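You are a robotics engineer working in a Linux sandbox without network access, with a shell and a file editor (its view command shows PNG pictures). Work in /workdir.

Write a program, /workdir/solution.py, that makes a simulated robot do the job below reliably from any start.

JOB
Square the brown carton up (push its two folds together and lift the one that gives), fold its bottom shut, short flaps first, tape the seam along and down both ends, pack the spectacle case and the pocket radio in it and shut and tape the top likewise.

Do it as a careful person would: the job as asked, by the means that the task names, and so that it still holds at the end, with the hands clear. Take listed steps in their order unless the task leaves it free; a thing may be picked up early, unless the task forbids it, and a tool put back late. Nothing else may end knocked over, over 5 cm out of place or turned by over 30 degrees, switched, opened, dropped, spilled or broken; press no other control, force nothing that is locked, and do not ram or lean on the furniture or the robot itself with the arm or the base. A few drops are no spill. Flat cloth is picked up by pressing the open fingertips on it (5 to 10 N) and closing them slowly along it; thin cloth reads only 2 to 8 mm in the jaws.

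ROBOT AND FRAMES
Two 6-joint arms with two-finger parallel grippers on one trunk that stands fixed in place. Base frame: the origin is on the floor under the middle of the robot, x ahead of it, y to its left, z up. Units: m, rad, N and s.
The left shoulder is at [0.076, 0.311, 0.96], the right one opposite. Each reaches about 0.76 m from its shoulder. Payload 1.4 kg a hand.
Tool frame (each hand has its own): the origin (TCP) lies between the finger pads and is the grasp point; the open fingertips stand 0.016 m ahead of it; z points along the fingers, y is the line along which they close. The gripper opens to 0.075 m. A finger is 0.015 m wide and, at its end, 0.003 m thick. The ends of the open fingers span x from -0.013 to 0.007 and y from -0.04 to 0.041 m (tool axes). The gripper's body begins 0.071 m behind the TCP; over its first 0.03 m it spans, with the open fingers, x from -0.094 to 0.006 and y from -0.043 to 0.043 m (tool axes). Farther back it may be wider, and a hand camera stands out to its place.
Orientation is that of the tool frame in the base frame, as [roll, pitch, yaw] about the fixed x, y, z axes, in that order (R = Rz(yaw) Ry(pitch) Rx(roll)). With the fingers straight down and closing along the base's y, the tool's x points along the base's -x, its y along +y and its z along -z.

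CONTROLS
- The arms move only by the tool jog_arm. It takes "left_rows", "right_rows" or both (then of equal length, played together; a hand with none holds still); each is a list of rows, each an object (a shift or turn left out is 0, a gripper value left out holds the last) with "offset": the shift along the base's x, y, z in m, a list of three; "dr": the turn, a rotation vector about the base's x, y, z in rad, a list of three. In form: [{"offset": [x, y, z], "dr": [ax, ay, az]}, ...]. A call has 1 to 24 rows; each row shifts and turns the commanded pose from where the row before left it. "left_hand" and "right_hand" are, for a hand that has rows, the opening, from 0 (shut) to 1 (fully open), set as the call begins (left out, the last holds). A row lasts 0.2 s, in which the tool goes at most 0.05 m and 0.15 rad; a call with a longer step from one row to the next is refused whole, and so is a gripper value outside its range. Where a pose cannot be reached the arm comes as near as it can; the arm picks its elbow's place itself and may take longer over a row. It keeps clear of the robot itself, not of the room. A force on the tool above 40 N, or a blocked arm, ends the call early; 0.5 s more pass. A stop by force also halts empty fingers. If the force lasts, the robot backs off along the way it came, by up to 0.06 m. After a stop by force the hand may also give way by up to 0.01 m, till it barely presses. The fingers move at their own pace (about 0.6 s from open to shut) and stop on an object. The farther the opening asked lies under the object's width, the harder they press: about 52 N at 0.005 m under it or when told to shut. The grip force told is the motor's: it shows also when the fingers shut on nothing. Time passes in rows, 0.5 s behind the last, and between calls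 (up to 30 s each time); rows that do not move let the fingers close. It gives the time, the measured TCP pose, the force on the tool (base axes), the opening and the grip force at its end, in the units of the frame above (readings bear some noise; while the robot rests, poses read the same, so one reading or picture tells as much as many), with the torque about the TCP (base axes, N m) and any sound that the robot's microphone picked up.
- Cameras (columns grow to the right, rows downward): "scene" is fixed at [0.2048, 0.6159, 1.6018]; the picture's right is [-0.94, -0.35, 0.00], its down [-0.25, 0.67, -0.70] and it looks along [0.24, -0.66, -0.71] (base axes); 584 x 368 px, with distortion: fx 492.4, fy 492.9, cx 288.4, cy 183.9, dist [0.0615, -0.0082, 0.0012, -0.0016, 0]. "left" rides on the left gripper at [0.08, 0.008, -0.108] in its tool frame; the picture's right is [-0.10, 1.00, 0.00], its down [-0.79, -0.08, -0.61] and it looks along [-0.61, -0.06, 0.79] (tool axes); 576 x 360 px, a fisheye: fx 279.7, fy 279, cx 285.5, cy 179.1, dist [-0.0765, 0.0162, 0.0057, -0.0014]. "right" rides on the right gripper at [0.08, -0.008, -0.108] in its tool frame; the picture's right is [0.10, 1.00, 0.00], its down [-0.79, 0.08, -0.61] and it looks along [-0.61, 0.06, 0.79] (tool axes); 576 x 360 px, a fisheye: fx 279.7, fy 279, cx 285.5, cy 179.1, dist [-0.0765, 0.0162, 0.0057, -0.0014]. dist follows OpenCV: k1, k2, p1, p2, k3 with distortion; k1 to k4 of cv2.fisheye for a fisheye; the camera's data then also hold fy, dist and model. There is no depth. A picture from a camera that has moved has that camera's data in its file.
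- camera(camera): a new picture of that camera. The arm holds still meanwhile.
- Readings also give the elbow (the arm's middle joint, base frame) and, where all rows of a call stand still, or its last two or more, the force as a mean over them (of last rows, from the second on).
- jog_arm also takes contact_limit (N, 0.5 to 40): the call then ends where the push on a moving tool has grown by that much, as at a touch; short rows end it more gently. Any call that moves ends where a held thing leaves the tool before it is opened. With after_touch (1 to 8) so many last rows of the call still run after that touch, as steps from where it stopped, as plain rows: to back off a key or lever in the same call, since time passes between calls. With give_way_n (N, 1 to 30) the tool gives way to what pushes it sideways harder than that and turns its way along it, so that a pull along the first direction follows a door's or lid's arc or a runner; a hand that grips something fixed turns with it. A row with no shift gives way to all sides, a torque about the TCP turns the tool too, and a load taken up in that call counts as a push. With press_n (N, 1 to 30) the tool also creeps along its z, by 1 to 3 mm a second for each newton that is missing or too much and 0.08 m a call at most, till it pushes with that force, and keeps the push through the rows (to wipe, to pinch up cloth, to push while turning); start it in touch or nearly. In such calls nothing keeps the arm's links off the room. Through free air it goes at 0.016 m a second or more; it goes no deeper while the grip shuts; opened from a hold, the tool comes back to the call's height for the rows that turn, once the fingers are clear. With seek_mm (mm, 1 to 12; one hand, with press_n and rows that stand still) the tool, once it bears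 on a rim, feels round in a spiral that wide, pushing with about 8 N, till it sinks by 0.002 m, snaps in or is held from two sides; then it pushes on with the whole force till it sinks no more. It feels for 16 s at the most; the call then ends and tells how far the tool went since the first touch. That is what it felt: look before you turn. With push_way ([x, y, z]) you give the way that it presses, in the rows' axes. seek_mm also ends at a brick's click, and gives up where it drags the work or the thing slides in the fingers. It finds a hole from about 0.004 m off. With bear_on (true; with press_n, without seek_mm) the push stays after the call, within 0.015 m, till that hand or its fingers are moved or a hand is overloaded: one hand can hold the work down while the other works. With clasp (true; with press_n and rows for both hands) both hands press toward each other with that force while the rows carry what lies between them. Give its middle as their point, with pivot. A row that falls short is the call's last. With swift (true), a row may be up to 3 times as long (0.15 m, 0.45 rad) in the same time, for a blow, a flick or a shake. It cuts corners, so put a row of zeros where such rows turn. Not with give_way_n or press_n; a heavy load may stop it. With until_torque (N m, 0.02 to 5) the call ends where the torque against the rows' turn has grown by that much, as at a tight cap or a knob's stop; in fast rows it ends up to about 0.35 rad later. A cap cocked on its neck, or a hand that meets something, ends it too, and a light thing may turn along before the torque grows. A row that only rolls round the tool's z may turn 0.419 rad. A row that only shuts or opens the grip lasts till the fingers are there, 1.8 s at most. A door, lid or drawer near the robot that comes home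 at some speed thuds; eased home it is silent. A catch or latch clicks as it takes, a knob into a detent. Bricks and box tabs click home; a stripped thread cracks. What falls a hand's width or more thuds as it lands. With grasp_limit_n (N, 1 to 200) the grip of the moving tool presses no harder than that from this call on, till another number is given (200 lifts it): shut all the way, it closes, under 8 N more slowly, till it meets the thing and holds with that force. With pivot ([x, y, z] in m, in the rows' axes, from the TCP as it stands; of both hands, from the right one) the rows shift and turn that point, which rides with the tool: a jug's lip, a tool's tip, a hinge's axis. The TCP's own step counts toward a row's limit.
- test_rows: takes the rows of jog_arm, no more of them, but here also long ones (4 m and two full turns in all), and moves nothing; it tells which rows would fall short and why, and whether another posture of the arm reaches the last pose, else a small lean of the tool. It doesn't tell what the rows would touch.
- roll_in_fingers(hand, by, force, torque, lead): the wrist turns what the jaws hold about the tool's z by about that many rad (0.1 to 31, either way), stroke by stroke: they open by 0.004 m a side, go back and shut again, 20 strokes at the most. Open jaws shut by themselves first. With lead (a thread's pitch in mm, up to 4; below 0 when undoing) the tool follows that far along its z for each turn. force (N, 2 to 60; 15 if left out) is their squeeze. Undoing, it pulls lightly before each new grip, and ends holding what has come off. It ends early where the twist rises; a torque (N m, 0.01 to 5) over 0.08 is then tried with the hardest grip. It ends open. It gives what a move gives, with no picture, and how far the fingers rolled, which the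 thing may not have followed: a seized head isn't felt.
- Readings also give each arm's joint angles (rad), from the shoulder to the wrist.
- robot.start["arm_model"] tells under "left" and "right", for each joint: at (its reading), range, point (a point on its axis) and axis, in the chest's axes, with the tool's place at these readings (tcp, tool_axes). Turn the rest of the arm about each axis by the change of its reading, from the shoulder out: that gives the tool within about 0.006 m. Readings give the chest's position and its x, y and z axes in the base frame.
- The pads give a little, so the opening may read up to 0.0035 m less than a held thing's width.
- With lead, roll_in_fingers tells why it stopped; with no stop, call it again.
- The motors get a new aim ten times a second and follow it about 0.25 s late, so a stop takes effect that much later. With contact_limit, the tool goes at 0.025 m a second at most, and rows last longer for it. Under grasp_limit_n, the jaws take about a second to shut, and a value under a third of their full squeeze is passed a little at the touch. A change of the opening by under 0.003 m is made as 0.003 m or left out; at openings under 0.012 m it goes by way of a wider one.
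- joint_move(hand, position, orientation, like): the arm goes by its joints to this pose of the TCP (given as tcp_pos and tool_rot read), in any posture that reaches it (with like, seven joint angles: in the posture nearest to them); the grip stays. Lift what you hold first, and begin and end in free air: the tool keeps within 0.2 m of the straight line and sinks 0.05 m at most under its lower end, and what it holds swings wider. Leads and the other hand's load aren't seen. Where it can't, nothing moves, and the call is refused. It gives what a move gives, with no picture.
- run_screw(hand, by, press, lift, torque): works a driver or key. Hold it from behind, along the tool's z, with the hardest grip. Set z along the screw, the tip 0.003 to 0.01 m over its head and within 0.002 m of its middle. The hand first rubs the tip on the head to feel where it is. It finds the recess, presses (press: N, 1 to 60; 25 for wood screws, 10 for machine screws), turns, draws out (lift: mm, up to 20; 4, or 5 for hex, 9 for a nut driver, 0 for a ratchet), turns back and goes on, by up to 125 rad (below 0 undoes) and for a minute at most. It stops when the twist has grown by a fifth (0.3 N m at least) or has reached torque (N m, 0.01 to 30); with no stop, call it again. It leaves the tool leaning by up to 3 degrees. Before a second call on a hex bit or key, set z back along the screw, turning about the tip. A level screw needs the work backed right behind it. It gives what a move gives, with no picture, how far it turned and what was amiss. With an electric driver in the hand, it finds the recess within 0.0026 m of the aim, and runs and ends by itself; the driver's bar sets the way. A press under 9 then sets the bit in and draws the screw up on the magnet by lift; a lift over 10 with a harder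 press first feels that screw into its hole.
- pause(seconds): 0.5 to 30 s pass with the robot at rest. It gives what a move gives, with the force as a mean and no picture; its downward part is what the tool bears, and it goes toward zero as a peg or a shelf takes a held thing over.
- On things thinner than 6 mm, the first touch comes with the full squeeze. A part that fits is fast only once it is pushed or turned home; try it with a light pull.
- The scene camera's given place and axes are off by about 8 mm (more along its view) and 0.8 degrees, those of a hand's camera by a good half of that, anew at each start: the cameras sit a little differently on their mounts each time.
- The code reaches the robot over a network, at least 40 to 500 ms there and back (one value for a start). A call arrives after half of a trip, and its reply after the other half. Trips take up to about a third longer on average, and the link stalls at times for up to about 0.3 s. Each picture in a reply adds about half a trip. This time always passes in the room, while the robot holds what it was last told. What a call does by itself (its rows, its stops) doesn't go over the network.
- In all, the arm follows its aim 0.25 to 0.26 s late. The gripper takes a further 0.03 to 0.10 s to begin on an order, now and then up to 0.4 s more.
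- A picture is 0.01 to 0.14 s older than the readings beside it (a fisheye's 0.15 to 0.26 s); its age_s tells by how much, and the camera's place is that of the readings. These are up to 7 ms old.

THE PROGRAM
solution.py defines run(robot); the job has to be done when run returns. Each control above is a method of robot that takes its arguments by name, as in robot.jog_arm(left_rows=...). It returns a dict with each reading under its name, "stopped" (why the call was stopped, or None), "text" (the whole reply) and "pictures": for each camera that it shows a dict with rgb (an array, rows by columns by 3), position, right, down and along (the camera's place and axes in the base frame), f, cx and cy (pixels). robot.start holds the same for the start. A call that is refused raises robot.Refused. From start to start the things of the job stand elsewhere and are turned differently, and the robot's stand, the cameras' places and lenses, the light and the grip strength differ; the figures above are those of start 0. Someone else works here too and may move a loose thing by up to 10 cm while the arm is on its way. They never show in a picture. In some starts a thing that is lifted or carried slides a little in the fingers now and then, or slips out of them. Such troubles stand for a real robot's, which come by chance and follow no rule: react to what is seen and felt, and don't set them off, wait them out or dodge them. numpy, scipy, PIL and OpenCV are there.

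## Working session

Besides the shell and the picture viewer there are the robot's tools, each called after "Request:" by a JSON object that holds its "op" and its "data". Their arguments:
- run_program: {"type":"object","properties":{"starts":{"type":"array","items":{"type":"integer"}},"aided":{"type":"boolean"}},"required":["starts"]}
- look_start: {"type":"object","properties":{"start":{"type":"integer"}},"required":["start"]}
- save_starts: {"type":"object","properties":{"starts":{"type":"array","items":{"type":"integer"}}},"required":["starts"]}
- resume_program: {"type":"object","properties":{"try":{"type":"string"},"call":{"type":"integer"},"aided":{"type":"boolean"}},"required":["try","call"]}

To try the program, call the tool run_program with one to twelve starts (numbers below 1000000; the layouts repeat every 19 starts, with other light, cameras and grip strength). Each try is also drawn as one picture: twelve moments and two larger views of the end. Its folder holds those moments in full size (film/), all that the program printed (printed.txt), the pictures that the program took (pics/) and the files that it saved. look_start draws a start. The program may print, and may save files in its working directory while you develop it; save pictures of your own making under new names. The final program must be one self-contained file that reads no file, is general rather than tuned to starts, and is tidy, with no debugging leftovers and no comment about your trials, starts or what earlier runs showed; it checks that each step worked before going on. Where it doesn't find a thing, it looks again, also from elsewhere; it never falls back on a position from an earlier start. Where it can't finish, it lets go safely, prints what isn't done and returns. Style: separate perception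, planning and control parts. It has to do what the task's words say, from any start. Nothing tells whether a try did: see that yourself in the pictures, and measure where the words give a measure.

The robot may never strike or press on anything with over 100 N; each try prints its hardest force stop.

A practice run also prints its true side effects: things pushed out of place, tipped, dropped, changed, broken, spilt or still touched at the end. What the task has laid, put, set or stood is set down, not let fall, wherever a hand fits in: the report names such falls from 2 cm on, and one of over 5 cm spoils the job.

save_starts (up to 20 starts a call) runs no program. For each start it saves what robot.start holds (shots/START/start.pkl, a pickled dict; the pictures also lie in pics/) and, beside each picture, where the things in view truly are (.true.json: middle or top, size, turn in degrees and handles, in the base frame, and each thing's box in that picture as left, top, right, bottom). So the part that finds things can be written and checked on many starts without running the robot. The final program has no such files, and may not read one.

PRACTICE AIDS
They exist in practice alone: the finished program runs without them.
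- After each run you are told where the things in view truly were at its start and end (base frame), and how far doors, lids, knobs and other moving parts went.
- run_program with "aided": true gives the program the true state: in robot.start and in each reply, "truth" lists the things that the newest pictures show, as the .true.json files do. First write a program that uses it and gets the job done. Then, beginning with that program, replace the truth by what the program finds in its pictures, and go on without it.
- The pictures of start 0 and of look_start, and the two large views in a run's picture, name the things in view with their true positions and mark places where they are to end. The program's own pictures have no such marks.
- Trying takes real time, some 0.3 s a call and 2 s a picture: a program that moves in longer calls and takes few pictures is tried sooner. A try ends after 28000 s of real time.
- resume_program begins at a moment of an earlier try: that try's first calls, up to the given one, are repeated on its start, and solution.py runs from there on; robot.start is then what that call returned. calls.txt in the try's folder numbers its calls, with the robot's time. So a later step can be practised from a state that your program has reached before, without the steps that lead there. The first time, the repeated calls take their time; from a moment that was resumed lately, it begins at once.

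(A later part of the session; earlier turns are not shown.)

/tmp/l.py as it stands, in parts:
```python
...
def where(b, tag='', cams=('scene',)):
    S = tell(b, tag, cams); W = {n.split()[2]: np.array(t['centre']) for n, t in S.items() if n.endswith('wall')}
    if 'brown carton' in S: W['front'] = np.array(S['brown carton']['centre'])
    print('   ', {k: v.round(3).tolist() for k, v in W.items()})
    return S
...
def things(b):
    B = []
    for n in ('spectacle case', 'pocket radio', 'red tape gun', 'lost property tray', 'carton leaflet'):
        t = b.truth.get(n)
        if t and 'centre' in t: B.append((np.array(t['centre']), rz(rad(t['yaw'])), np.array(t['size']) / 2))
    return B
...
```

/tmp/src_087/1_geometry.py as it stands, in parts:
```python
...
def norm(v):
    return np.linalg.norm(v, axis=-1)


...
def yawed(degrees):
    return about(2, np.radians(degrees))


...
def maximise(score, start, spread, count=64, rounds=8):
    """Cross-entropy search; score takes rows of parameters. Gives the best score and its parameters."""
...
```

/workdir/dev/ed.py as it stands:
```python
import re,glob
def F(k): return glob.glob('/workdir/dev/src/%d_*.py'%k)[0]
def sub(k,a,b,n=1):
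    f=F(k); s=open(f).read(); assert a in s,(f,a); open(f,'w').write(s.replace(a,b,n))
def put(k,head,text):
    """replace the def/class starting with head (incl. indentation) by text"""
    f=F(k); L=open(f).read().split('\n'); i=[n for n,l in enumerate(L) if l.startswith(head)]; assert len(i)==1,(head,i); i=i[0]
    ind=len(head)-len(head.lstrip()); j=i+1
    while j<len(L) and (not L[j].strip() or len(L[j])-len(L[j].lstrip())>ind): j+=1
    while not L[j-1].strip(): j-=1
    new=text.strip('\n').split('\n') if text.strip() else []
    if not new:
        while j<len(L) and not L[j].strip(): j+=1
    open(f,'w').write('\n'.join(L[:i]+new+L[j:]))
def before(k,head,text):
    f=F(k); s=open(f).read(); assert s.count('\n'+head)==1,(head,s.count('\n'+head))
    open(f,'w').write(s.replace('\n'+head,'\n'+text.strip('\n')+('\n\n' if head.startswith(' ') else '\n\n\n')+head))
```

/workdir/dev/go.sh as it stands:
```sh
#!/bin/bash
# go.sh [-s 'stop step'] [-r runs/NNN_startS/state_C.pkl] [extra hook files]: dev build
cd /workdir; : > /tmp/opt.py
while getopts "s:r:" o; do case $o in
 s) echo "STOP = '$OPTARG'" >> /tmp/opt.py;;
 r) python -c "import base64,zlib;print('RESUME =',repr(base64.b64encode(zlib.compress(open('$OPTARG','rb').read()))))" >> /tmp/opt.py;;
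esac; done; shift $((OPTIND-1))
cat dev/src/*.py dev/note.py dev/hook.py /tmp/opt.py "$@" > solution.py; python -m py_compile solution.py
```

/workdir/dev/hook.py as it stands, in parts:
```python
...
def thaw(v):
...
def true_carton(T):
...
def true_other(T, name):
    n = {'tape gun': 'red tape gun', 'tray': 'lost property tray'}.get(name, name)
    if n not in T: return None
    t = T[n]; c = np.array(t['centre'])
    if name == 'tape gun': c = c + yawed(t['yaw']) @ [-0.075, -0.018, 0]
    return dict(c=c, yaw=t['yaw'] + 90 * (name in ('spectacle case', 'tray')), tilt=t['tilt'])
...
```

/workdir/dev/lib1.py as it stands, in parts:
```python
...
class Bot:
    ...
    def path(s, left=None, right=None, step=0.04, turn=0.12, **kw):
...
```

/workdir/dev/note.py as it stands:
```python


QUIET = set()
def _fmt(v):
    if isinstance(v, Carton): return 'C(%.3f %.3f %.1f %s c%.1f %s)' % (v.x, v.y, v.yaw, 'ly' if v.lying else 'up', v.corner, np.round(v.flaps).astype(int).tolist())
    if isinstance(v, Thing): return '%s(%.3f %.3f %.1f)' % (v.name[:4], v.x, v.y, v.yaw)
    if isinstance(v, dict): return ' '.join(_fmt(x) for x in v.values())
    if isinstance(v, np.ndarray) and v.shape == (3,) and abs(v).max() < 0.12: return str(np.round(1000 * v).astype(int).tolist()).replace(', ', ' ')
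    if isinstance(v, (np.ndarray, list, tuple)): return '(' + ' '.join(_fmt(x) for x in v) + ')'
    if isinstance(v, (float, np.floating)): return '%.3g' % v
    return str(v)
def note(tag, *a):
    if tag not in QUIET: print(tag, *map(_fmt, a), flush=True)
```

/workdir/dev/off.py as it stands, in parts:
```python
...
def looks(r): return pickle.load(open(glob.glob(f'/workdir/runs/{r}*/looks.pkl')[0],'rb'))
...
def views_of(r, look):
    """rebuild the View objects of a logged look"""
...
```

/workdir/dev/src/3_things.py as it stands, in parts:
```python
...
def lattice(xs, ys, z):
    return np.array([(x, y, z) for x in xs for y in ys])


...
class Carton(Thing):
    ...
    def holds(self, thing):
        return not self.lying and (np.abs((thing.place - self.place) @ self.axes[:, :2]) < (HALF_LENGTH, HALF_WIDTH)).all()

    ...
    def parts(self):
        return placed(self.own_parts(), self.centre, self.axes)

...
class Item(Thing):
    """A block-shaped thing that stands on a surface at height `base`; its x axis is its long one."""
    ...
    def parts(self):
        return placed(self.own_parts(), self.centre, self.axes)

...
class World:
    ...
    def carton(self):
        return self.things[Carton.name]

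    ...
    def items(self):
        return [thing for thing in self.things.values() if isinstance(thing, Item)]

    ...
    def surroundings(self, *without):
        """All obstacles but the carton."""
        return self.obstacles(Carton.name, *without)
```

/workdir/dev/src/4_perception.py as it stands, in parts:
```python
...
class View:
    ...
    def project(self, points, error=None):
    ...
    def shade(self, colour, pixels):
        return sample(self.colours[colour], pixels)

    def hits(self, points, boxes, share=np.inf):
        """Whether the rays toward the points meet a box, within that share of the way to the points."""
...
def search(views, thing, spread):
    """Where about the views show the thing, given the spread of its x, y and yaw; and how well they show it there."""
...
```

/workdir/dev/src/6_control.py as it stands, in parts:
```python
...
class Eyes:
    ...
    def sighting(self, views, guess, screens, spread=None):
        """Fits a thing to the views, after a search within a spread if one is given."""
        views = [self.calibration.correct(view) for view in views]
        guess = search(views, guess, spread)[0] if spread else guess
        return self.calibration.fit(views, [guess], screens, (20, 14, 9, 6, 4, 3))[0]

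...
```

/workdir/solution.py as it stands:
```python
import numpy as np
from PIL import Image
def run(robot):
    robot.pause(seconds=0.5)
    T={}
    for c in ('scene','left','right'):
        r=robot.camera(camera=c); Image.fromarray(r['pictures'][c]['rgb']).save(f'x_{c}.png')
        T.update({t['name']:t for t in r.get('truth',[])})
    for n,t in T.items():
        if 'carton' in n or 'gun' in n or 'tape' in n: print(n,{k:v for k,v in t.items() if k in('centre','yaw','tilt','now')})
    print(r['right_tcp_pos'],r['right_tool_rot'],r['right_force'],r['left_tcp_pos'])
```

View /tmp/v.png

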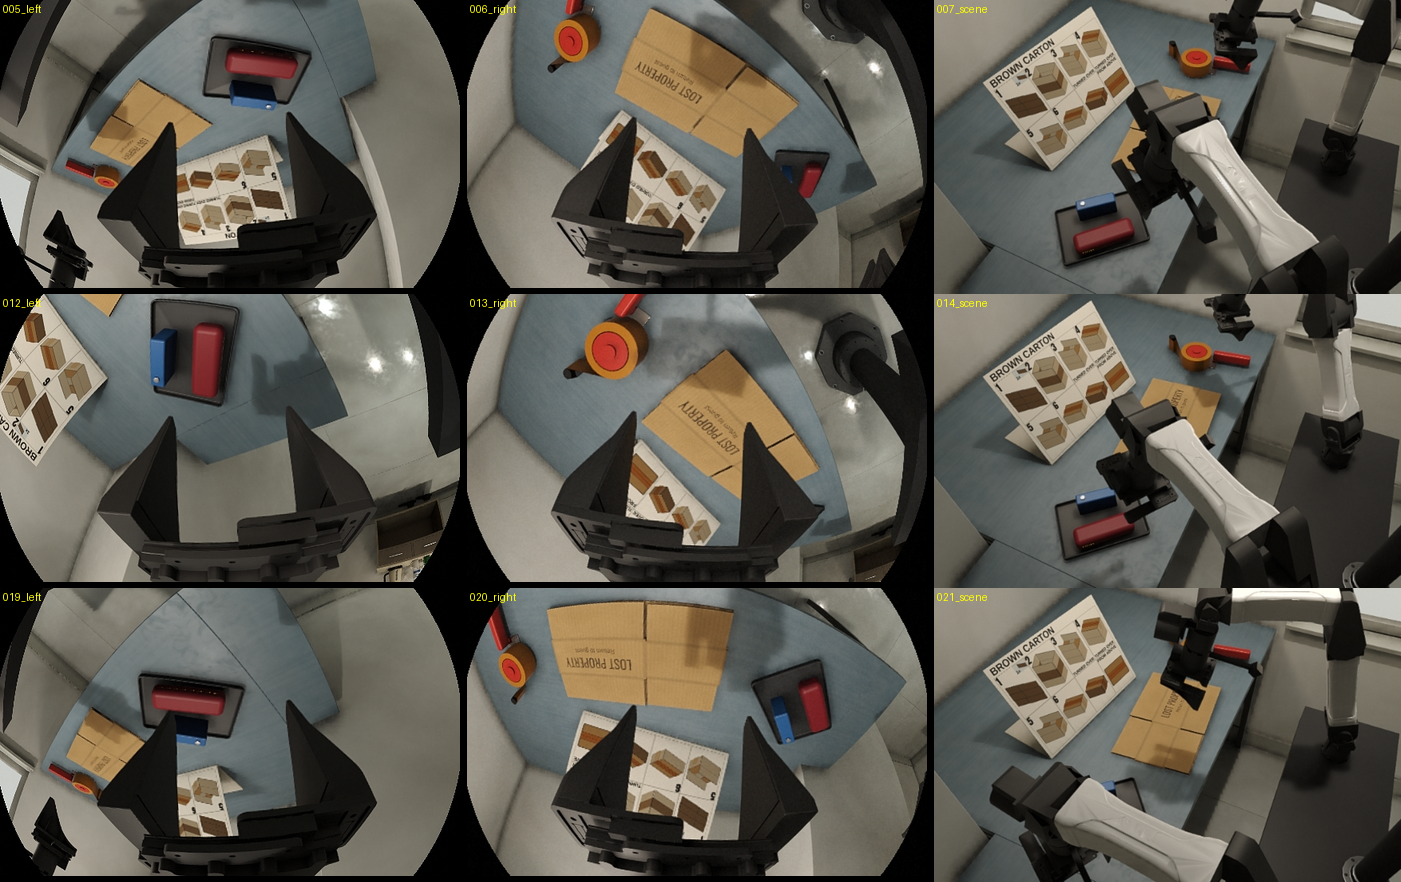

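```bash
cd /workdir; sed -n '/^def likeness/,/^def search/p' dev/src/4_perception.py; sed -n '/^class Item/,/^class Case/p' dev/src/3_things.py; sed -n '/^class View/,/^def /p' dev/src/4_perception.py
```

```text
def likeness(views, probes, poses):
    """For rows of x, y and yaw: how well the probes show their colours, from -0.5 to 1, summed over the views."""
    total = 0
    for points, colour in probes:
        world = points @ np.swapaxes(yawed(poses[:, 2]), 1, 2) + (poses * [1, 1, 0])[:, None]
        for view in views:
            pixels = view.project(world)
            total = total + (1.5 * view.shade(colour, pixels) - 0.5 * view.shade('clear', pixels)).sum(-1)
    return total / sum(len(points) for points, _ in probes)


def search(views, thing, spread):
class Item(Thing):
    """A block-shaped thing that stands on a surface at height `base`; its x axis is its long one."""
    base: float = TABLE + 0.004
    lean: float = 0.0

    WEIGHT, SQUEEZE, MASS_CENTRE, roaming = 1.2, 25, ZERO, (0.2, 0.2, 90)

    @property
    def centre(self):
        return self.place + (self.base + self.half[2]) * UP

    @property
    def axes(self):
        return yawed(self.yaw) @ about(0, np.radians(self.lean))

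    @classmethod
    def own_spheres(cls):
        length, width, height = cls.half
        radius = min(width, height)
        corners = np.vstack([lattice(np.linspace(-1, 1, 4), (-1, 1), z) for z in (-1, 1)]) * np.subtract(cls.half, radius)
        return np.unique(np.column_stack([corners, np.full(len(corners), radius)]), axis=0)

    @classmethod
    def own_parts(cls):
        return [Box(ZERO, np.eye(3), np.array(cls.half))]

    def parts(self):
        return placed(self.own_parts(), self.centre, self.axes)

    def probes(self):
        top = lattice(np.linspace(-0.88, 0.88, 9), (-0.6, 0, 0.6), 2) * self.half
        return [(top + (self.base - 0.4 * self.rounding) * UP, self.colour)]

    def fallen(self):
        return [kind(self.x, self.y, self.yaw) for kind in Item.__subclasses__() if kind.name == self.name]


class Case(Item):
class View:
    """A picture, sorted into colours, with its camera. `error` is the shift and turn of the camera from its reading.

    `joints` are those read at the arm that carries the camera, `robot` is spheres round both arms.
    """

    def __init__(self, name, picture, joints, robot, tint):
        self.name, self.lens, self.joints = name, picture, joints
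        self.read_place = np.array(picture['position'], float)
        self.read_axes = frame(np.array(picture['along'], float), np.array(picture['right'], float))
        self.error = np.zeros(6)
        red, green, blue = np.moveaxis(np.log(cv2.GaussianBlur(np.float32(picture['rgb']), (0, 0), 0.7) + 4), -1, 0)
        features = np.stack([red - blue, (red + blue) / 2 - green, green], -1)
        self.tint = self.table_tint(features) if tint is None else tint
        warmth, redness, light = np.moveaxis(features - self.tint, -1, 0)
        is_red, smooth = ramp(redness, 0.1, 0.35), cv2.GaussianBlur(warmth, (0, 0), 1.5)
        brown, blue = ramp(warmth, 0.3, 0.7) * (1 - is_red), ramp(warmth, -0.15, -0.55)
        table = ramp(np.abs(smooth), 0.15, 0.09) * ramp(light, -0.9, -0.6) * (1 - is_red)
        grey = np.clip(1 - table - brown - blue - is_red, 0, 1)
        paper = ramp(smooth, 0.08, 0.16) * ramp(warmth, 0.65, 0.5) * ramp(light, -0.25, 0.05)
        self.colours = {'red': is_red, 'blue': blue, 'brown': brown, 'table': table, 'worktop': table + brown,
                        'warmth': np.float32(warmth), 'paper': paper, 'black': (grey + table) * ramp(light, -0.45, -1.3),
                        'warm': np.maximum(ramp(warmth, 0.25, 0.6), is_red), 'dark': grey * ramp(light, -0.1, -0.4),
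                        'bright': np.maximum(ramp(warmth, 0.4, 0.85), is_red)}
        rows, columns = np.indices(red.shape)
        within = np.hypot(columns - picture['cx'], rows - picture['cy']) < (278 if name in HANDS else np.inf)
        self.colours['seen'] = cv2.erode(np.float32(within), np.ones((5, 5)), borderValue=0)
        self.colours['clear'] = self.colours['seen'] * (1 - self.shadow_of(robot) * np.float32(grey > 0.4))

    def shadow_of(self, spheres):
        """Where in the picture the spheres may be, given a wide margin."""
        mask = np.zeros(self.lens['rgb'].shape[:2], np.float32)
        rays, radii = spheres[:, :3] - self.read_place, 1.35 * spheres[:, 3] + 0.01
        ahead = (norm(rays) > radii + 0.04) & (unit(rays) @ self.read_axes[:, 2] > 0.35)
        sizes = 1.15 * self.lens['f'] * radii / norm(rays)
        for (column, row), size in zip(self.project(spheres[ahead, :3]), sizes[ahead]):
            cv2.circle(mask, (int(column), int(row)), int(size), 1, -1)
        return mask

    def table_tint(self, features):
        """The features of the table top: of the cooler part of what is seen in front of the robot."""
        x, y = np.meshgrid(np.linspace(0.36, 0.7, 40), np.linspace(-0.7, 0.3, 90))
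        seen = sample(features, self.project(np.stack([x, y, 0 * x + TABLE], -1))).reshape(-1, 3)
        seen = seen[(seen[:, 2] > np.log(50)) & (seen[:, 0] > -0.5)]
        return np.median(seen[seen[:, 0] < np.percentile(seen[:, 0], 8) + 0.08], 0)

    @property
    def place(self):
        return self.read_place + self.error[:3]

    def project(self, points, error=None):
        error = self.error if error is None else error
        ray = (points - self.read_place - error[:3]) @ (turned(error[3:]) @ self.read_axes)
        k, off = self.lens['dist'], norm(ray[..., :2]) + 1e-9
        if self.lens['model'] == 'fisheye':
            angle = np.arctan2(off, ray[..., 2])
            flat = ray[..., :2] * (angle * np.polyval([*k[3::-1], 1], angle ** 2) / off)[..., None]
        else:
            flat = ray[..., :2] / np.maximum(ray[..., 2:], 0.01)
            square = (flat ** 2).sum(-1, keepdims=True)
            decentring = np.array([k[3], k[2]])
            flat = flat * (np.polyval([k[4], k[1], k[0], 1], square) + 2 * (flat @ decentring)[..., None])
            flat = flat + square * decentring
        return flat * [self.lens['f'], self.lens['fy']] + [self.lens['cx'], self.lens['cy']]

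    def shade(self, colour, pixels):
        return sample(self.colours[colour], pixels)

    def hits(self, points, boxes, share=np.inf):
        """Whether the rays toward the points meet a box, within that share of the way to the points."""
        hit = np.zeros(points.shape[:-1], bool)
        for box in boxes:
            start, way = (self.place - box.centre) @ box.axes, (points - self.place) @ box.axes + 1e-12
            a, b = (box.half - start) / way, (-box.half - start) / way
            enter, leave = np.minimum(a, b).max(-1), np.maximum(a, b).min(-1)
            hit |= (enter < leave) & (leave > 0) & (enter < share)
        return hit


def sample(image, pixels):
```

```bash
cd /workdir; cat > /tmp/a.py <<'E'
exec(open('/workdir/dev/off.py').read())
def mk(levels):
    def probes(self):
        P=np.vstack([lattice(np.linspace(-0.88, 0.88, 9), (-0.6, 0, 0.6), z) for z in levels]) * self.half
        return [(P + (self.base - 0.4 * self.rounding) * UP, self.colour)]
    return probes
res={}
for d in sorted(glob.glob('runs/08[257]_start*')):
    r=os.path.basename(d)
    for L in looks(r):
        if L['name'] not in ('pocket radio','spectacle case'): continue
        W=thaw(L['world']); th=W.things[L['name']]; o=true_other(L['truth'],L['name'])
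        if not o or o['tilt']>5: continue
        V,cal=views_of(r,L); g=th.at(th.place+[0.04,-0.03,0],th.yaw+20)
        row=[]
        for lv in ((2,),(2,1),(2,0.6)):
            Item.probes=mk(lv); f=search(V,g,(0.2,0.2,90))[0]; row.append(1000*norm((f.place-o['c'])[:2]))
        res.setdefault((L['name'],bool(W.carton.holds(th))),[]).append(row)
for k,v in res.items():
    v=np.array(v); print(k,len(v),'median',np.median(v,0).round(),'90%',np.percentile(v,90,axis=0).round(),'max',v.max(0).round())
E
time python /tmp/a.py
```

```text
('spectacle case', False) 20 median [9. 9. 6.] 90% [14. 17. 15.] max [25. 23. 24.]
('spectacle case', True) 14 median [7. 7. 8.] 90% [12. 12. 15.] max [338.  19.  22.]
('pocket radio', False) 24 median [9. 8. 7.] 90% [29. 18. 18.] max [38. 25. 21.]
('pocket radio', True) 14 median [109. 221. 209.] 90% [261. 282. 276.] max [272. 388. 393.]
real	0m17.383s
user	0m17.592s
sys	0m0.558s
```

```bash
cd /workdir/dev; cat > /tmp/e.py <<'E'
from ed import *
sub(3,"""        top = lattice(np.linspace(-0.88, 0.88, 9), (-0.6, 0, 0.6), 2) * self.half
        return [(top + (self.base - 0.4 * self.rounding) * UP, self.colour)]""","""        layers = [lattice(np.linspace(-0.88, 0.88, 9), (-0.6, 0, 0.6), level) * self.half for level in (2, 0.8)]
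        return [(layer + (self.base - 0.4 * self.rounding) * UP, self.colour) for layer in layers]""")
put(4,'def likeness','''
def likeness(views, probes, poses, screens=()):
    """For rows of x, y and yaw: how well the probes show their colours, from -0.5 to 1, summed over the views.

    A view does not count against a place that the screens hide from it.
    """
    total = 0
    for points, colour in probes:
        world = points @ np.swapaxes(yawed(poses[:, 2]), 1, 2) + (poses * [1, 1, 0])[:, None]
        for view in views:
            pixels = view.project(world)
            shown = (1.5 * view.shade(colour, pixels) - 0.5 * view.shade('clear', pixels)).sum(-1)
            total = total + np.where(view.hits(world.mean(1), screens, 1), np.maximum(shown, 0), shown)
    return total / sum(len(points) for points, _ in probes)
''')
put(4,'def search','''
def search(views, thing, spread, screens=()):
    """Where about the views show the thing, given the spread of its x, y and yaw; and how well they show it there."""
    def rate(poses):
        return likeness(views, probes, poses, screens)

    probes, start = thing.probes(), np.array([thing.x, thing.y, thing.yaw])
    poses = start + np.array(spread) * np.random.default_rng(0).uniform(-1, 1, (int(300 + 2e4 * spread[0]), 3))
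    poses[0] = start
    scores = rate(poses)
    tops = [maximise(rate, poses[k], [0.02, 0.02, 12], 48, 6) for k in np.argsort(-scores)[:3]]
    score, pose = max(tops, key=lambda top: top[0])
    yaws = pose[2] + spread[2] * np.linspace(-1, 1, 61)
    spun = np.column_stack([(pose + yawed(pose[2]) @ thing.HUB - yawed(yaws) @ thing.HUB)[:, :2], yaws])
    score, pose = maximise(rate, spun[np.argmax(rate(spun))], [0.008, 0.008, 4], 48, 4)
    return (thing.at(pose, pose[2]), score) if score > 1.04 * scores[0] + 0.02 else (thing, scores[0])
''')
sub(6,"search(views, guess, spread)[0] if spread","search(views, guess, spread, screens)[0] if spread")
E
PYTHONPATH=. python /tmp/e.py; cd ..; cat > /tmp/a.py <<'E'
exec(open('/workdir/dev/off.py').read())
res={}; rng=np.random.default_rng(1)
for d in sorted(glob.glob('runs/08[257]_start*')):
    r=os.path.basename(d)
    for L in looks(r):
        name=L['name']
        if name not in ('pocket radio','spectacle case','tape gun','carton','tray'): continue
        if name=='carton' and rng.random()>0.15: continue
        W=thaw(L['world']); th=W.things[name]; o=true_other(L['truth'],name) if name!='carton' else true_carton(L['truth'])
        if not o or 'c' not in o or (name!='carton' and o['tilt']>5): continue
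        V,cal=views_of(r,L); g=th.at(th.place+[0.04,-0.03,0],th.yaw+12)
        screens=W.surroundings(name)+(W.carton.parts() if name!='carton' else [])
        row=[]
        for sc in ((),screens):
            f=search(V,g,th.roaming,sc)[0]; row.append(1000*norm((f.place-o['c'])[:2]))
        res.setdefault((name,name!='carton' and bool(W.carton.holds(th))),[]).append(row)
for k,v in res.items():
    v=np.array(v); print(k,len(v),'median',np.median(v,0).round(),'90%',np.percentile(v,90,axis=0).round(),'max',v.max(0).round())
print(np.round(res[('pocket radio',True)]).tolist())
E
time python /tmp/a.py
```

```text
('carton', False) 87 median [7. 7.] 90% [15. 15.] max [184. 184.]
('tape gun', False) 101 median [9. 9.] 90% [15. 15.] max [21. 21.]
('spectacle case', False) 20 median [7. 7.] 90% [15. 13.] max [24. 13.]
('spectacle case', True) 14 median [7. 7.] 90% [13. 13.] max [20. 20.]
('pocket radio', False) 24 median [8. 8.] 90% [18. 16.] max [22. 22.]
('pocket radio', True) 14 median [220.  12.] 90% [278.  29.] max [393.  61.]
('tray', False) 20 median [8. 8.] 90% [15. 15.] max [17. 17.]
[[14.0, 14.0], [218.0, 17.0], [247.0, 10.0], [275.0, 30.0], [14.0, 14.0], [279.0, 61.0], [225.0, 25.0], [11.0, 11.0], [19.0, 19.0], [10.0, 10.0], [5.0, 5.0], [393.0, 4.0], [265.0, 7.0], [223.0, 4.0]]
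real	1m17.310s
user	1m17.461s
sys	0m1.290s
```

```bash
cd /workdir; dev/go.sh
```

```text
(no output)
```

Request:
{"op": "run_program", "data": {"starts": [20,21,22,28,35,64], "aided": true}}

```text
start 20: the program ran to its end; ended at 1569 s after 769 calls; force stops 0; side effects: none; picture: runs/095_start20/film.png
truly, at the start (base frame, m): brown carton middle [0.514, -0.186, 0.737], turned -93.0 degrees; spectacle case middle [0.569, 0.103, 0.757], turned -68.0 degrees; brown carton inside top [0.475, -0.184, 0.813], turned -93.0 degrees; pocket radio middle [0.597, 0.026, 0.77], turned 18.0 degrees; brown carton front bottom flap middle [0.431, -0.181, 0.737], turned to 0.0 degrees (shut 90.0, open 0.0); brown carton left bottom flap middle [0.436, -0.146, 0.743], turned to 0.0 degrees (shut 90.0, open 0.0); brown carton back bottom flap middle [0.423, -0.331, 0.746], turned to 0.0 degrees (shut 90.0, open 0.0); brown carton left wall middle [0.516, -0.151, 0.743], turned to 2.0 degrees (shut 90.0, open 0.0); brown carton right bottom flap middle [0.425, -0.366, 0.739], turned to -0.0 degrees (shut 90.0, open 0.0); brown carton back wall middle [0.506, -0.335, 0.746], turned to 178.0 degrees (shut 90.0, open 0.0); brown carton right wall middle [0.505, -0.371, 0.739], turned to 2.0 degrees (shut 90.0, open 0.0); brown carton left top flap middle [0.596, -0.155, 0.743], turned to 0.0 degrees (shut 90.0, open 0.0); brown carton front top flap middle [0.598, -0.19, 0.737], turned to 0.0 degrees (shut 90.0, open 0.0); brown carton back top flap middle [0.59, -0.34, 0.746], turned to 0.0 degrees (shut 90.0, open 0.0); brown carton right top flap middle [0.585, -0.375, 0.739], turned to -0.0 degrees (shut 90.0, open 0.0); lost property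 tray middle [0.583, 0.065, 0.742], turned -70.0 degrees
truly, at the end (base frame, m): brown carton middle [0.513, -0.072, 0.782], turned -57.0 degrees; brown carton back top flap middle [0.415, -0.134, 0.828], turned to 90.2 degrees (shut 90.0, open 0.0); brown carton back wall middle [0.383, -0.155, 0.782], turned to 89.9 degrees (shut 90.0, open 0.0); brown carton right top flap middle [0.488, -0.176, 0.824], turned to 90.0 degrees (shut 90.0, open 0.0); brown carton left top flap middle [0.408, -0.052, 0.822], turned to 92.7 degrees (shut 90.0, open 0.0); brown carton front top flap middle [0.481, -0.093, 0.828], turned to 90.3 degrees (shut 90.0, open 0.0); brown carton back bottom flap middle [0.415, -0.134, 0.737], turned to 90.0 degrees (shut 90.0, open 0.0); brown carton right wall middle [0.508, -0.208, 0.782], turned to 90.1 degrees (shut 90.0, open 0.0); brown carton left wall middle [0.388, -0.019, 0.782], turned to 90.1 degrees (shut 90.0, open 0.0); brown carton left bottom flap middle [0.408, -0.052, 0.74], turned to 89.7 degrees (shut 90.0, open 0.0); lost property tray middle [0.588, 0.07, 0.742], turned -68.0 degrees
truly, parts that move: brown carton front bottom flap turns from 90 (shut) to 0 (open) degrees: 0 at the start, -0.7 to 90.5 on the way, 90 at the end; brown carton left bottom flap turns from 90 (shut) to 0 (open) degrees: 0 at the start, 0 to 159.4 on the way, 89.7 at the end; brown carton back bottom flap turns from 90 (shut) to 0 (open) degrees: 0 at the start, -9.4 to 90.5 on the way, 90 at the end; brown carton left wall turns from 90 (shut) to 0 (open) degrees: 2 at the start, 2 to 135 on the way, 90.1 at the end; brown carton right bottom flap turns from 90 (shut) to 0 (open) degrees: -0 at the start, -0 to 162.5 on the way,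 89.7 at the end; brown carton back wall turns from 90 (shut) to 0 (open) degrees: 178 at the start, 45 to 178 on the way, 89.9 at the end; brown carton right wall turns from 90 (shut) to 0 (open) degrees: 2 at the start, 2 to 135 on the way, 90.1 at the end; brown carton left top flap turns from 90 (shut) to 0 (open) degrees: 0 at the start, 0 to 153.3 on the way, 92.7 at the end
#0 finding the    #6 survey True cart ERR 3 -3 z0.741 y-0.4 c=2 tape ERR 2 -4 z0.764 y1.0 t0  pock ERR 7 -3 z0.770 y-2.5 t0  spec ERR 6 -1 z0.757 y-0.3 t0  tray ERR 6 8 z0.742 y1.4 t0 
#6 making room #35 squaring the #92 standing it  #116 folding the  #229 laying the t #256 taping the b load 0.713 [-6 -3 -1] (1.5 1.63 -1.19)
taped TTTTTTTTTTT
#355 turning the  #402 standing it  #426 packing the  #458 packing the  #489 folding the  #620 taping the t load 0.7 [-6 -2 1] (0.622 -0.899 -1.22)
taped TTTTTTTTTTT
#698 putting the  #725 putting the  #767 taking the h The carton is packed and taped.
end #769 t=1568 cpu=77

start 21: the program ran to its end; ended at 1139 s after 752 calls; force stops 0; side effects: none; picture: runs/095_start21/film.png
truly, at the start (base frame, m): brown carton middle [0.555, -0.169, 0.737], turned -109.0 degrees; spectacle case middle [0.527, 0.088, 0.757], turned 18.0 degrees; brown carton inside top [0.518, -0.157, 0.813], turned -109.0 degrees; pocket radio middle [0.605, 0.111, 0.77], turned 104.0 degrees; brown carton right bottom flap middle [0.42, -0.319, 0.739], turned to -0.0 degrees (shut 90.0, open 0.0); red tape gun middle [0.565, -0.568, 0.764], turned 9.0 degrees; brown carton right wall middle [0.496, -0.345, 0.739], turned to 2.0 degrees (shut 90.0, open 0.0); brown carton back bottom flap middle [0.428, -0.284, 0.746], turned to 0.0 degrees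 (shut 90.0, open 0.0); brown carton back wall middle [0.507, -0.311, 0.746], turned to 178.0 degrees (shut 90.0, open 0.0); brown carton right top flap middle [0.571, -0.37, 0.739], turned to -0.0 degrees (shut 90.0, open 0.0); brown carton back top flap middle [0.586, -0.338, 0.746], turned to 0.0 degrees (shut 90.0, open 0.0)
truly, at the end (base frame, m): brown carton middle [0.53, -0.06, 0.782], turned -58.0 degrees; red tape gun middle [0.566, -0.571, 0.764], turned 9.0 degrees
truly, parts that move: brown carton right bottom flap turns from 90 (shut) to 0 (open) degrees: -0 at the start, -0.1 to 159.9 on the way, 89.7 at the end; brown carton right wall turns from 90 (shut) to 0 (open) degrees: 2 at the start, 2 to 135 on the way, 90.3 at the end; brown carton back bottom flap turns from 90 (shut) to 0 (open) degrees: 0 at the start, -9.1 to 90.5 on the way, 90 at the end; brown carton back wall turns from 90 (shut) to 0 (open) degrees: 178 at the start, 45 to 178 on the way, 89.7 at the end; brown carton right top flap turns from 90 (shut) to 0 (open) degrees: -0 at the start, -0.1 to 107.3 on the way, 90 at the end; brown carton back top flap turns from 90 (shut) to 0 (open) degrees: 0 at the start, -1.2 to 90.3 on the way, 90.2 at the end; brown carton left bottom flap turns from 90 (shut) to 0 (open) degrees: 0 at the start, 0 to 158.6 on the way, 89.7 at the end; brown carton front bottom flap turns from 90 (shut) to 0 (open) degrees: 0 at the start, -1.9 to 90.5 on the way, 90 at the end
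#0 finding the    #6 survey True cart ERR 14 -3 z0.741 y-0.5 c=2 tape ERR 13 -4 z0.764 y-0.1 t0  pock ERR 20 -0 z0.770 y-0.0 t0  spec ERR 17 0 z0.757 y0.4 t0  tray ERR 19 1 z0.742 y2.4 t0 
#6 making room #35 squaring the #92 standing it  #116 folding the  #231 laying the t #256 taping the b load 0.719 [-10 0 3] (0.74 -1.02 -0.411)
taped TTTTTTTTTTT
#337 turning the  #385 standing it  #409 packing the  #441 packing the  #474 folding the  #604 taping the t load 0.773 [-10 -1 3] (0.37 -1.39 0.0125)
taped TTTTTTTTTTT
#683 putting the  #708 putting the  #750 taking the h The carton is packed and taped.
end #752 t=1139 cpu=71

start 22: the program ran to its end; ended at 1348 s after 789 calls; force stops 0; side effects: none; picture: runs/095_start22/film.png
truly, at the start (base frame, m): brown carton middle [0.481, -0.267, 0.737], turned -79.0 degrees; spectacle case middle [0.421, 0.017, 0.757], turned -173.0 degrees; brown carton inside top [0.442, -0.275, 0.813], turned -79.0 degrees; pocket radio middle [0.339, 0.009, 0.77], turned -87.0 degrees; brown carton front bottom flap middle [0.399, -0.284, 0.737], turned to 0.0 degrees (shut 90.0, open 0.0); brown carton left bottom flap middle [0.395, -0.248, 0.743], turned to 0.0 degrees (shut 90.0, open 0.0); brown carton back bottom flap middle [0.428, -0.43, 0.746], turned to 0.0 degrees (shut 90.0, open 0.0); brown carton left wall middle [0.474, -0.233, 0.743], turned to 2.0 degrees (shut 90.0, open 0.0); brown carton back wall middle [0.51, -0.414, 0.746], turned to 178.0 degrees (shut 90.0, open 0.0); brown carton left top flap middle [0.552, -0.217, 0.743], turned to 0.0 degrees (shut 90.0, open 0.0); brown carton front top flap middle [0.563, -0.25, 0.737], turned to 0.0 degrees (shut 90.0, open 0.0); brown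 carton back top flap middle [0.593, -0.397, 0.746], turned to 0.0 degrees (shut 90.0, open 0.0); lost property tray middle [0.381, 0.013, 0.742], turned -175.0 degrees
truly, at the end (base frame, m): brown carton middle [0.574, -0.185, 0.782], turned -70.0 degrees; brown carton back top flap middle [0.465, -0.224, 0.828], turned to 90.2 degrees (shut 90.0, open 0.0); brown carton back wall middle [0.43, -0.237, 0.782], turned to 89.8 degrees (shut 90.0, open 0.0); brown carton right top flap middle [0.527, -0.28, 0.824], turned to 89.9 degrees (shut 90.0, open 0.0); brown carton left top flap middle [0.476, -0.141, 0.82], turned to 96.3 degrees (shut 90.0, open 0.0); brown carton right wall middle [0.54, -0.316, 0.782], turned to 90.2 degrees (shut 90.0, open 0.0); brown carton front top flap middle [0.538, -0.198, 0.828], turned to 90.3 degrees (shut 90.0, open 0.0); brown carton back bottom flap middle [0.465, -0.224, 0.737], turned to 90.0 degrees (shut 90.0, open 0.0); brown carton left wall middle [0.463, -0.106, 0.782], turned to 90.2 degrees (shut 90.0, open 0.0); brown carton left bottom flap middle [0.476, -0.142, 0.74], turned to 89.7 degrees (shut 90.0, open 0.0); lost property tray middle [0.387, 0.02, 0.742], turned -175.0 degrees
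truly, parts that move: brown carton front bottom flap turns from 90 (shut) to 0 (open) degrees: 0 at the start, -1.3 to 90.5 on the way, 90 at the end; brown carton left bottom flap turns from 90 (shut) to 0 (open) degrees: 0 at the start, 0 to 160.9 on the way, 89.7 at the end; brown carton back bottom flap turns from 90 (shut) to 0 (open) degrees: 0 at the start, -9.4 to 90.5 on the way, 90 at the end; brown carton left wall turns from 90 (shut) to 0 (open) degrees: 2 at the start, 2 to 135 on the way, 90.2 at the end; brown carton back wall turns from 90 (shut) to 0 (open) degrees: 178 at the start, 45 to 178 on the way, 89.8 at the end; brown carton left top flap turns from 90 (shut) to 0 (open) degrees: 0 at the start, 0 to 159.4 on the way, 96.3 at the end; brown carton front top flap turns from 90 (shut) to 0 (open) degrees: 0 at the start, -8.3 to 90.3 on the way, 90.3 at the end; brown carton back top flap turns from 90 (shut) to 0 (open) degrees: 0 at the start, -0.8 to 90.3 on the way, 90.2 at the end
#0 finding the    #6 survey True cart ERR 4 -4 z0.742 y0.3 t0 c=2 tape ERR 3 -4 z0.764 y0.5 t0  pock ERR 6 -1 z0.770 y0.6 t0  spec ERR 5 -1 z0.757 y-0.6 t0  tray ERR 11 7 z0.742 y-0.4 t0 
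#6 making room #36 squaring the #96 standing it  #120 folding the  #233 laying the t #259 taping the b load 0.689 [-8 1 -1] (0.902 -0.723 -0.766)
taped TTTTTTTTTT.
#342 turning the  #387 standing it  #411 packing the  #445 packing the    #451 look NO 0.61/16.0 0.61/16.6,0.43/21.7 pock(0.332 0.174 -83.6) ERR 8 2 z0.770 y-0.6 t0 
#488 folding the  #617 taping the t load 0.586 [-12 -4 -2] (0.805 -1.87 -0.112)
taped TTTTTTTTTTT
#713 putting the  #739 putting the  #787 taking the h The carton is packed and taped.
end #789 t=1348 cpu=76

start 28: the program ran to its end; ended at 1217 s after 723 calls; force stops 0; side effects: none; picture: runs/095_start28/film.png
truly, at the start (base frame, m): brown carton middle [0.42, -0.101, 0.737], turned -86.0 degrees; spectacle case middle [0.501, 0.217, 0.757], turned 129.0 degrees; brown carton inside top [0.381, -0.104, 0.813], turned -86.0 degrees; pocket radio middle [0.452, 0.283, 0.77], turned -145.0 degrees; brown carton front bottom flap middle [0.336, -0.107, 0.737], turned to 0.0 degrees (shut 90.0, open 0.0); brown carton left bottom flap middle [0.338, -0.072, 0.743], turned to 0.0 degrees (shut 90.0, open 0.0); brown carton left wall middle [0.418, -0.066, 0.743], turned to 2.0 degrees (shut 90.0, open 0.0); brown carton back bottom flap middle [0.347, -0.257, 0.746], turned to 0.0 degrees (shut 90.0, open 0.0); brown carton back wall middle [0.43, -0.251, 0.746], turned to 178.0 degrees (shut 90.0, open 0.0); brown carton left top flap middle [0.497, -0.061, 0.743], turned to 0.0 degrees (shut 90.0, open 0.0); brown carton front top flap middle [0.504, -0.096, 0.737], turned to 0.0 degrees (shut 90.0, open 0.0); brown carton back top flap middle [0.514, -0.245, 0.746], turned to 0.0 degrees (shut 90.0, open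 0.0); lost property tray middle [0.477, 0.249, 0.742], turned 127.0 degrees; carton leaflet middle [0.723, -0.155, 0.868], turned -104.0 degrees
truly, at the end (base frame, m): brown carton middle [0.517, -0.048, 0.782], turned -44.0 degrees; brown carton back top flap middle [0.436, -0.131, 0.828], turned to 90.3 degrees (shut 90.0, open 0.0); brown carton left top flap middle [0.41, -0.052, 0.818], turned to 99.7 degrees (shut 90.0, open 0.0); brown carton back wall middle [0.41, -0.158, 0.782], turned to 89.7 degrees (shut 90.0, open 0.0); brown carton left wall middle [0.383, -0.025, 0.782], turned to 90.3 degrees (shut 90.0, open 0.0); brown carton front top flap middle [0.491, -0.076, 0.828], turned to 90.3 degrees (shut 90.0, open 0.0); lost property tray middle [0.477, 0.249, 0.742], turned 127.0 degrees; carton leaflet middle [0.723, -0.155, 0.868], turned -104.0 degrees
truly, parts that move: brown carton front bottom flap turns from 90 (shut) to 0 (open) degrees: 0 at the start, -2 to 90.5 on the way, 90 at the end; brown carton left bottom flap turns from 90 (shut) to 0 (open) degrees: 0 at the start, 0 to 160.9 on the way, 89.7 at the end; brown carton left wall turns from 90 (shut) to 0 (open) degrees: 2 at the start, 2 to 135 on the way, 90.3 at the end; brown carton back bottom flap turns from 90 (shut) to 0 (open) degrees: 0 at the start, -9.1 to 90.5 on the way, 90 at the end; brown carton back wall turns from 90 (shut) to 0 (open) degrees: 178 at the start, 45 to 178 on the way, 89.7 at the end; brown carton left top flap turns from 90 (shut) to 0 (open) degrees: 0 at the start, 0 to 164.7 on the way, 99.7 at the end; brown carton front top flap turns from 90 (shut) to 0 (open) degrees: 0 at the start, -8.1 to 90.3 on the way, 90.3 at the end; brown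 carton back top flap turns from 90 (shut) to 0 (open) degrees: 0 at the start, -0.9 to 90.3 on the way, 90.3 at the end
#0 finding the    #6 survey True cart ERR 7 -4 z0.742 y-0.7 t0 c=2 tape ERR 4 -5 z0.764 y-0.2 t0  pock ERR 12 -1 z0.770 y-0.7 t0  spec ERR 12 -1 z0.757 y-2.3 t0  tray ERR 12 -0 z0.742 y-0.3 t0 
#6 making room #6 squaring the #98 standing it  #123 folding the  #237 laying the t   #241 look NO 0.68/9.0 0.68/9.0 tape(0.390 -0.527 -11.2) 
#267 taping the b load 0.609 [-3 1 -2] (0.76 -0.901 -1.04)
taped TTTTTTTTTTT
#349 turning the  #397 standing it  #422 packing the  #453 packing the  #485 folding the  #617 taping the t load 0.617 [-5 -2 2] (0.736 0.373 0.458)
taped TTTTTTTTTTT
#696 putting the  #721 putting the  #721 taking the h The carton is packed and taped.
end #723 t=1217 cpu=73

start 35: the program ran to its end; ended at 1149 s after 738 calls; force stops 0; side effects: none; picture: runs/095_start35/film.png
truly, at the start (base frame, m): brown carton middle [0.479, -0.096, 0.737], turned -99.0 degrees; spectacle case middle [0.522, 0.183, 0.757], turned 2.0 degrees; brown carton inside top [0.44, -0.09, 0.813], turned -99.0 degrees; pocket radio middle [0.604, 0.184, 0.77], turned 88.0 degrees; brown carton right bottom flap middle [0.372, -0.267, 0.739], turned to -0.0 degrees (shut 90.0, open 0.0); red tape gun middle [0.503, -0.55, 0.764], turned 22.0 degrees; brown carton back bottom flap middle [0.374, -0.232, 0.746], turned to 0.0 degrees (shut 90.0, open 0.0); brown carton back wall middle [0.457, -0.244, 0.746], turned to 178.0 degrees (shut 90.0, open 0.0); brown carton back top flap middle [0.54, -0.257, 0.746], turned to 0.0 degrees (shut 90.0, open 0.0)
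truly, at the end (base frame, m): brown carton middle [0.535, -0.021, 0.782], turned -34.0 degrees; red tape gun middle [0.509, -0.549, 0.764], turned 23.0 degrees; brown carton back wall middle [0.448, -0.148, 0.782], turned to 89.5 degrees (shut 90.0, open 0.0); brown carton back top flap middle [0.469, -0.116, 0.828], turned to 90.1 degrees (shut 90.0, open 0.0)
truly, parts that move: brown carton right bottom flap turns from 90 (shut) to 0 (open) degrees: -0 at the start, -0.1 to 159 on the way, 89.7 at the end; brown carton back bottom flap turns from 90 (shut) to 0 (open) degrees: 0 at the start, -9 to 90.5 on the way, 90 at the end; brown carton back wall turns from 90 (shut) to 0 (open) degrees: 178 at the start, 45 to 178 on the way, 89.5 at the end; brown carton back top flap turns from 90 (shut) to 0 (open) degrees: 0 at the start, -1 to 90.2 on the way, 90.1 at the end; brown carton left bottom flap turns from 90 (shut) to 0 (open) degrees: 0 at the start, 0 to 160 on the way, 89.7 at the end; brown carton front bottom flap turns from 90 (shut) to 0 (open) degrees: 0 at the start, -2.3 to 90.5 on the way, 90 at the end; brown carton left wall turns from 90 (shut) to 0 (open) degrees: 2 at the start, 2 to 135 on the way, 90.5 at the end; brown carton left top flap turns from 90 (shut) to 0 (open) degrees: 0 at the start, 0 to 163.8 on the way, 99 at the end
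#0 finding the    #6 survey True cart ERR 14 -1 z0.742 y0.5 t0 c=2 tape ERR 18 -3 z0.764 y1.3 t0  pock ERR 16 3 z0.770 y1.0 t0  spec ERR 14 3 z0.757 y0.8 t0  tray ERR 16 3 z0.742 y2.8 t0 
#6 making room #33 squaring the #108 standing it  #132 folding the  #245 laying the t #270 taping the b load 0.695 [-11 0 2] (1.47 -1.05 -1.01)
taped TTTTTTTTTTT
#351 turning the  #396 standing it  #420 packing the  #452 packing the  #485 folding the  #614 taping the t load 0.606 [-15 -1 -4] (0.159 -1.08 0.25)
taped TTTTTTTTTTT
#691 putting the  #716 putting the  #736 taking the h The carton is packed and taped.
end #738 t=1149 cpu=70

start 64: the program ran to its end; ended at 1415 s after 889 calls; force stops 0; side effects: none; picture: runs/095_start64/film.png
truly, at the start (base frame, m): brown carton middle [0.471, -0.179, 0.737], turned -89.0 degrees; spectacle case middle [0.583, 0.137, 0.757], turned -141.0 degrees; brown carton inside top [0.431, -0.18, 0.813], turned -89.0 degrees; pocket radio middle [0.518, 0.088, 0.77], turned -55.0 degrees; brown carton left bottom flap middle [0.39, -0.145, 0.743], turned to 0.0 degrees (shut 90.0, open 0.0); brown carton front bottom flap middle [0.387, -0.18, 0.737], turned to 0.0 degrees (shut 90.0, open 0.0); brown carton left wall middle [0.47, -0.144, 0.743], turned to 2.0 degrees (shut 90.0, open 0.0); brown carton back bottom flap middle [0.39, -0.33, 0.746], turned to 0.0 degrees (shut 90.0, open 0.0); brown carton back wall middle [0.474, -0.329, 0.746], turned to 178.0 degrees (shut 90.0, open 0.0); brown carton left top flap middle [0.55, -0.142, 0.743], turned to 0.0 degrees (shut 90.0, open 0.0); brown carton front top flap middle [0.555, -0.177, 0.737], turned to 0.0 degrees (shut 90.0, open 0.0); brown carton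 back top flap middle [0.557, -0.327, 0.746], turned to 0.0 degrees (shut 90.0, open 0.0); lost property tray middle [0.551, 0.113, 0.742], turned -143.0 degrees; carton leaflet middle [0.768, -0.26, 0.868], turned -86.0 degrees
truly, at the end (base frame, m): brown carton middle [0.551, -0.028, 0.782], turned -37.0 degrees; brown carton back top flap middle [0.48, -0.119, 0.828], turned to 90.3 degrees (shut 90.0, open 0.0); brown carton back wall middle [0.457, -0.149, 0.782], turned to 89.7 degrees (shut 90.0, open 0.0); brown carton left top flap middle [0.445, -0.044, 0.818], turned to 99.5 degrees (shut 90.0, open 0.0); brown carton left wall middle [0.415, -0.021, 0.782], turned to 90.3 degrees (shut 90.0, open 0.0); brown carton front top flap middle [0.528, -0.058, 0.828], turned to 90.2 degrees (shut 90.0, open 0.0); brown carton front bottom flap middle [0.528, -0.058, 0.737], turned to 90.0 degrees (shut 90.0, open 0.0); lost property tray middle [0.563, 0.12, 0.742], turned -141.0 degrees; carton leaflet middle [0.774, -0.261, 0.868], turned -85.0 degrees
truly, parts that move: brown carton left bottom flap turns from 90 (shut) to 0 (open) degrees: 0 at the start, 0 to 161.2 on the way, 89.7 at the end; brown carton front bottom flap turns from 90 (shut) to 0 (open) degrees: 0 at the start, -2.1 to 90.5 on the way, 90 at the end; brown carton left wall turns from 90 (shut) to 0 (open) degrees: 2 at the start, 2 to 135 on the way, 90.3 at the end; brown carton back bottom flap turns from 90 (shut) to 0 (open) degrees: 0 at the start, -8.7 to 90.6 on the way, 90 at the end; brown carton back wall turns from 90 (shut) to 0 (open) degrees: 178 at the start, 45 to 178 on the way, 89.7 at the end; brown carton left top flap turns from 90 (shut) to 0 (open) degrees: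 0 at the start, 0 to 164.7 on the way, 99.5 at the end; brown carton front top flap turns from 90 (shut) to 0 (open) degrees: 0 at the start, -9 to 90.2 on the way, 90.2 at the end; brown carton back top flap turns from 90 (shut) to 0 (open) degrees: 0 at the start, -1 to 90.3 on the way, 90.3 at the end
#0 finding the    #6 survey False cart ERR -3 -2 z0.742 y-0.1 t0 c=2 tape ERR -2 -3 z0.764 y0.5 t0  pock ERR 1 1 z0.770 y1.6 t0  spec ERR 2 3 z0.757 y0.1 t0  tray ERR 3 8 z0.742 y1.5 t0 
  #12 survey False cart ERR -2 -1 z0.741 y-0.3 t0 c=2 tape ERR -2 -3 z0.764 y0.3 t0  pock ERR 1 3 z0.770 y2.6 t0  spec ERR 2 3 z0.757 y-0.1 t0  tray ERR 4 8 z0.742 y0.7 t0 
  #18 survey True cart ERR -2 -1 z0.741 y-0.2 t0 c=2 tape  pock ERR 1 2 z0.770 y1.3 t0  spec ERR 3 4 z0.757 y-0.1 t0  tray ERR 3 8 z0.742 y1.6 t0 
#18 making room #45 squaring the #104 standing it  #127 folding the  #241 laying the t #266 taping the b load 0.515 [-11 1 -2] (1.22 -0.636 -0.836)
taped TTTTTTTTTT.
#350 turning the  #395 standing it  #419 packing the  #452 packing the  #483 folding the  #615 taping the t load 0.534 [-17 -1 -1] (0.702 -0.109 -0.141)
#652 TROUBLE ['seal', 'tape', 'stick_tape', 'roll']
Trouble: the roller has left its way.
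load 0.609 [5 3 2] (0.786 -0.69 -1.36)
#706 TROUBLE ['seal', 'tape', 'end_tape']
Trouble: the roller does not get over the second edge.
load 0.477 [-18 -1 1] (0.765 0.0392 0.0809)
load 0.538 [-14 2 -5] (-0.726 0.662 -0.706)
  #769 look NO 0.71/10.3 0.53/18.2 C(0.499 -0.089 -37.2 up c90.2 [90, 90, 90, 90]) ERR -5 -1 z0.782 y0.6 t90 c=90 b:-/-/-/- t:100/90/90/90
taped TTTTTTTTTTT
#836 putting the  #865 putting the  #887 taking the h The carton is packed and taped.
end #889 t=1415 cpu=91
```

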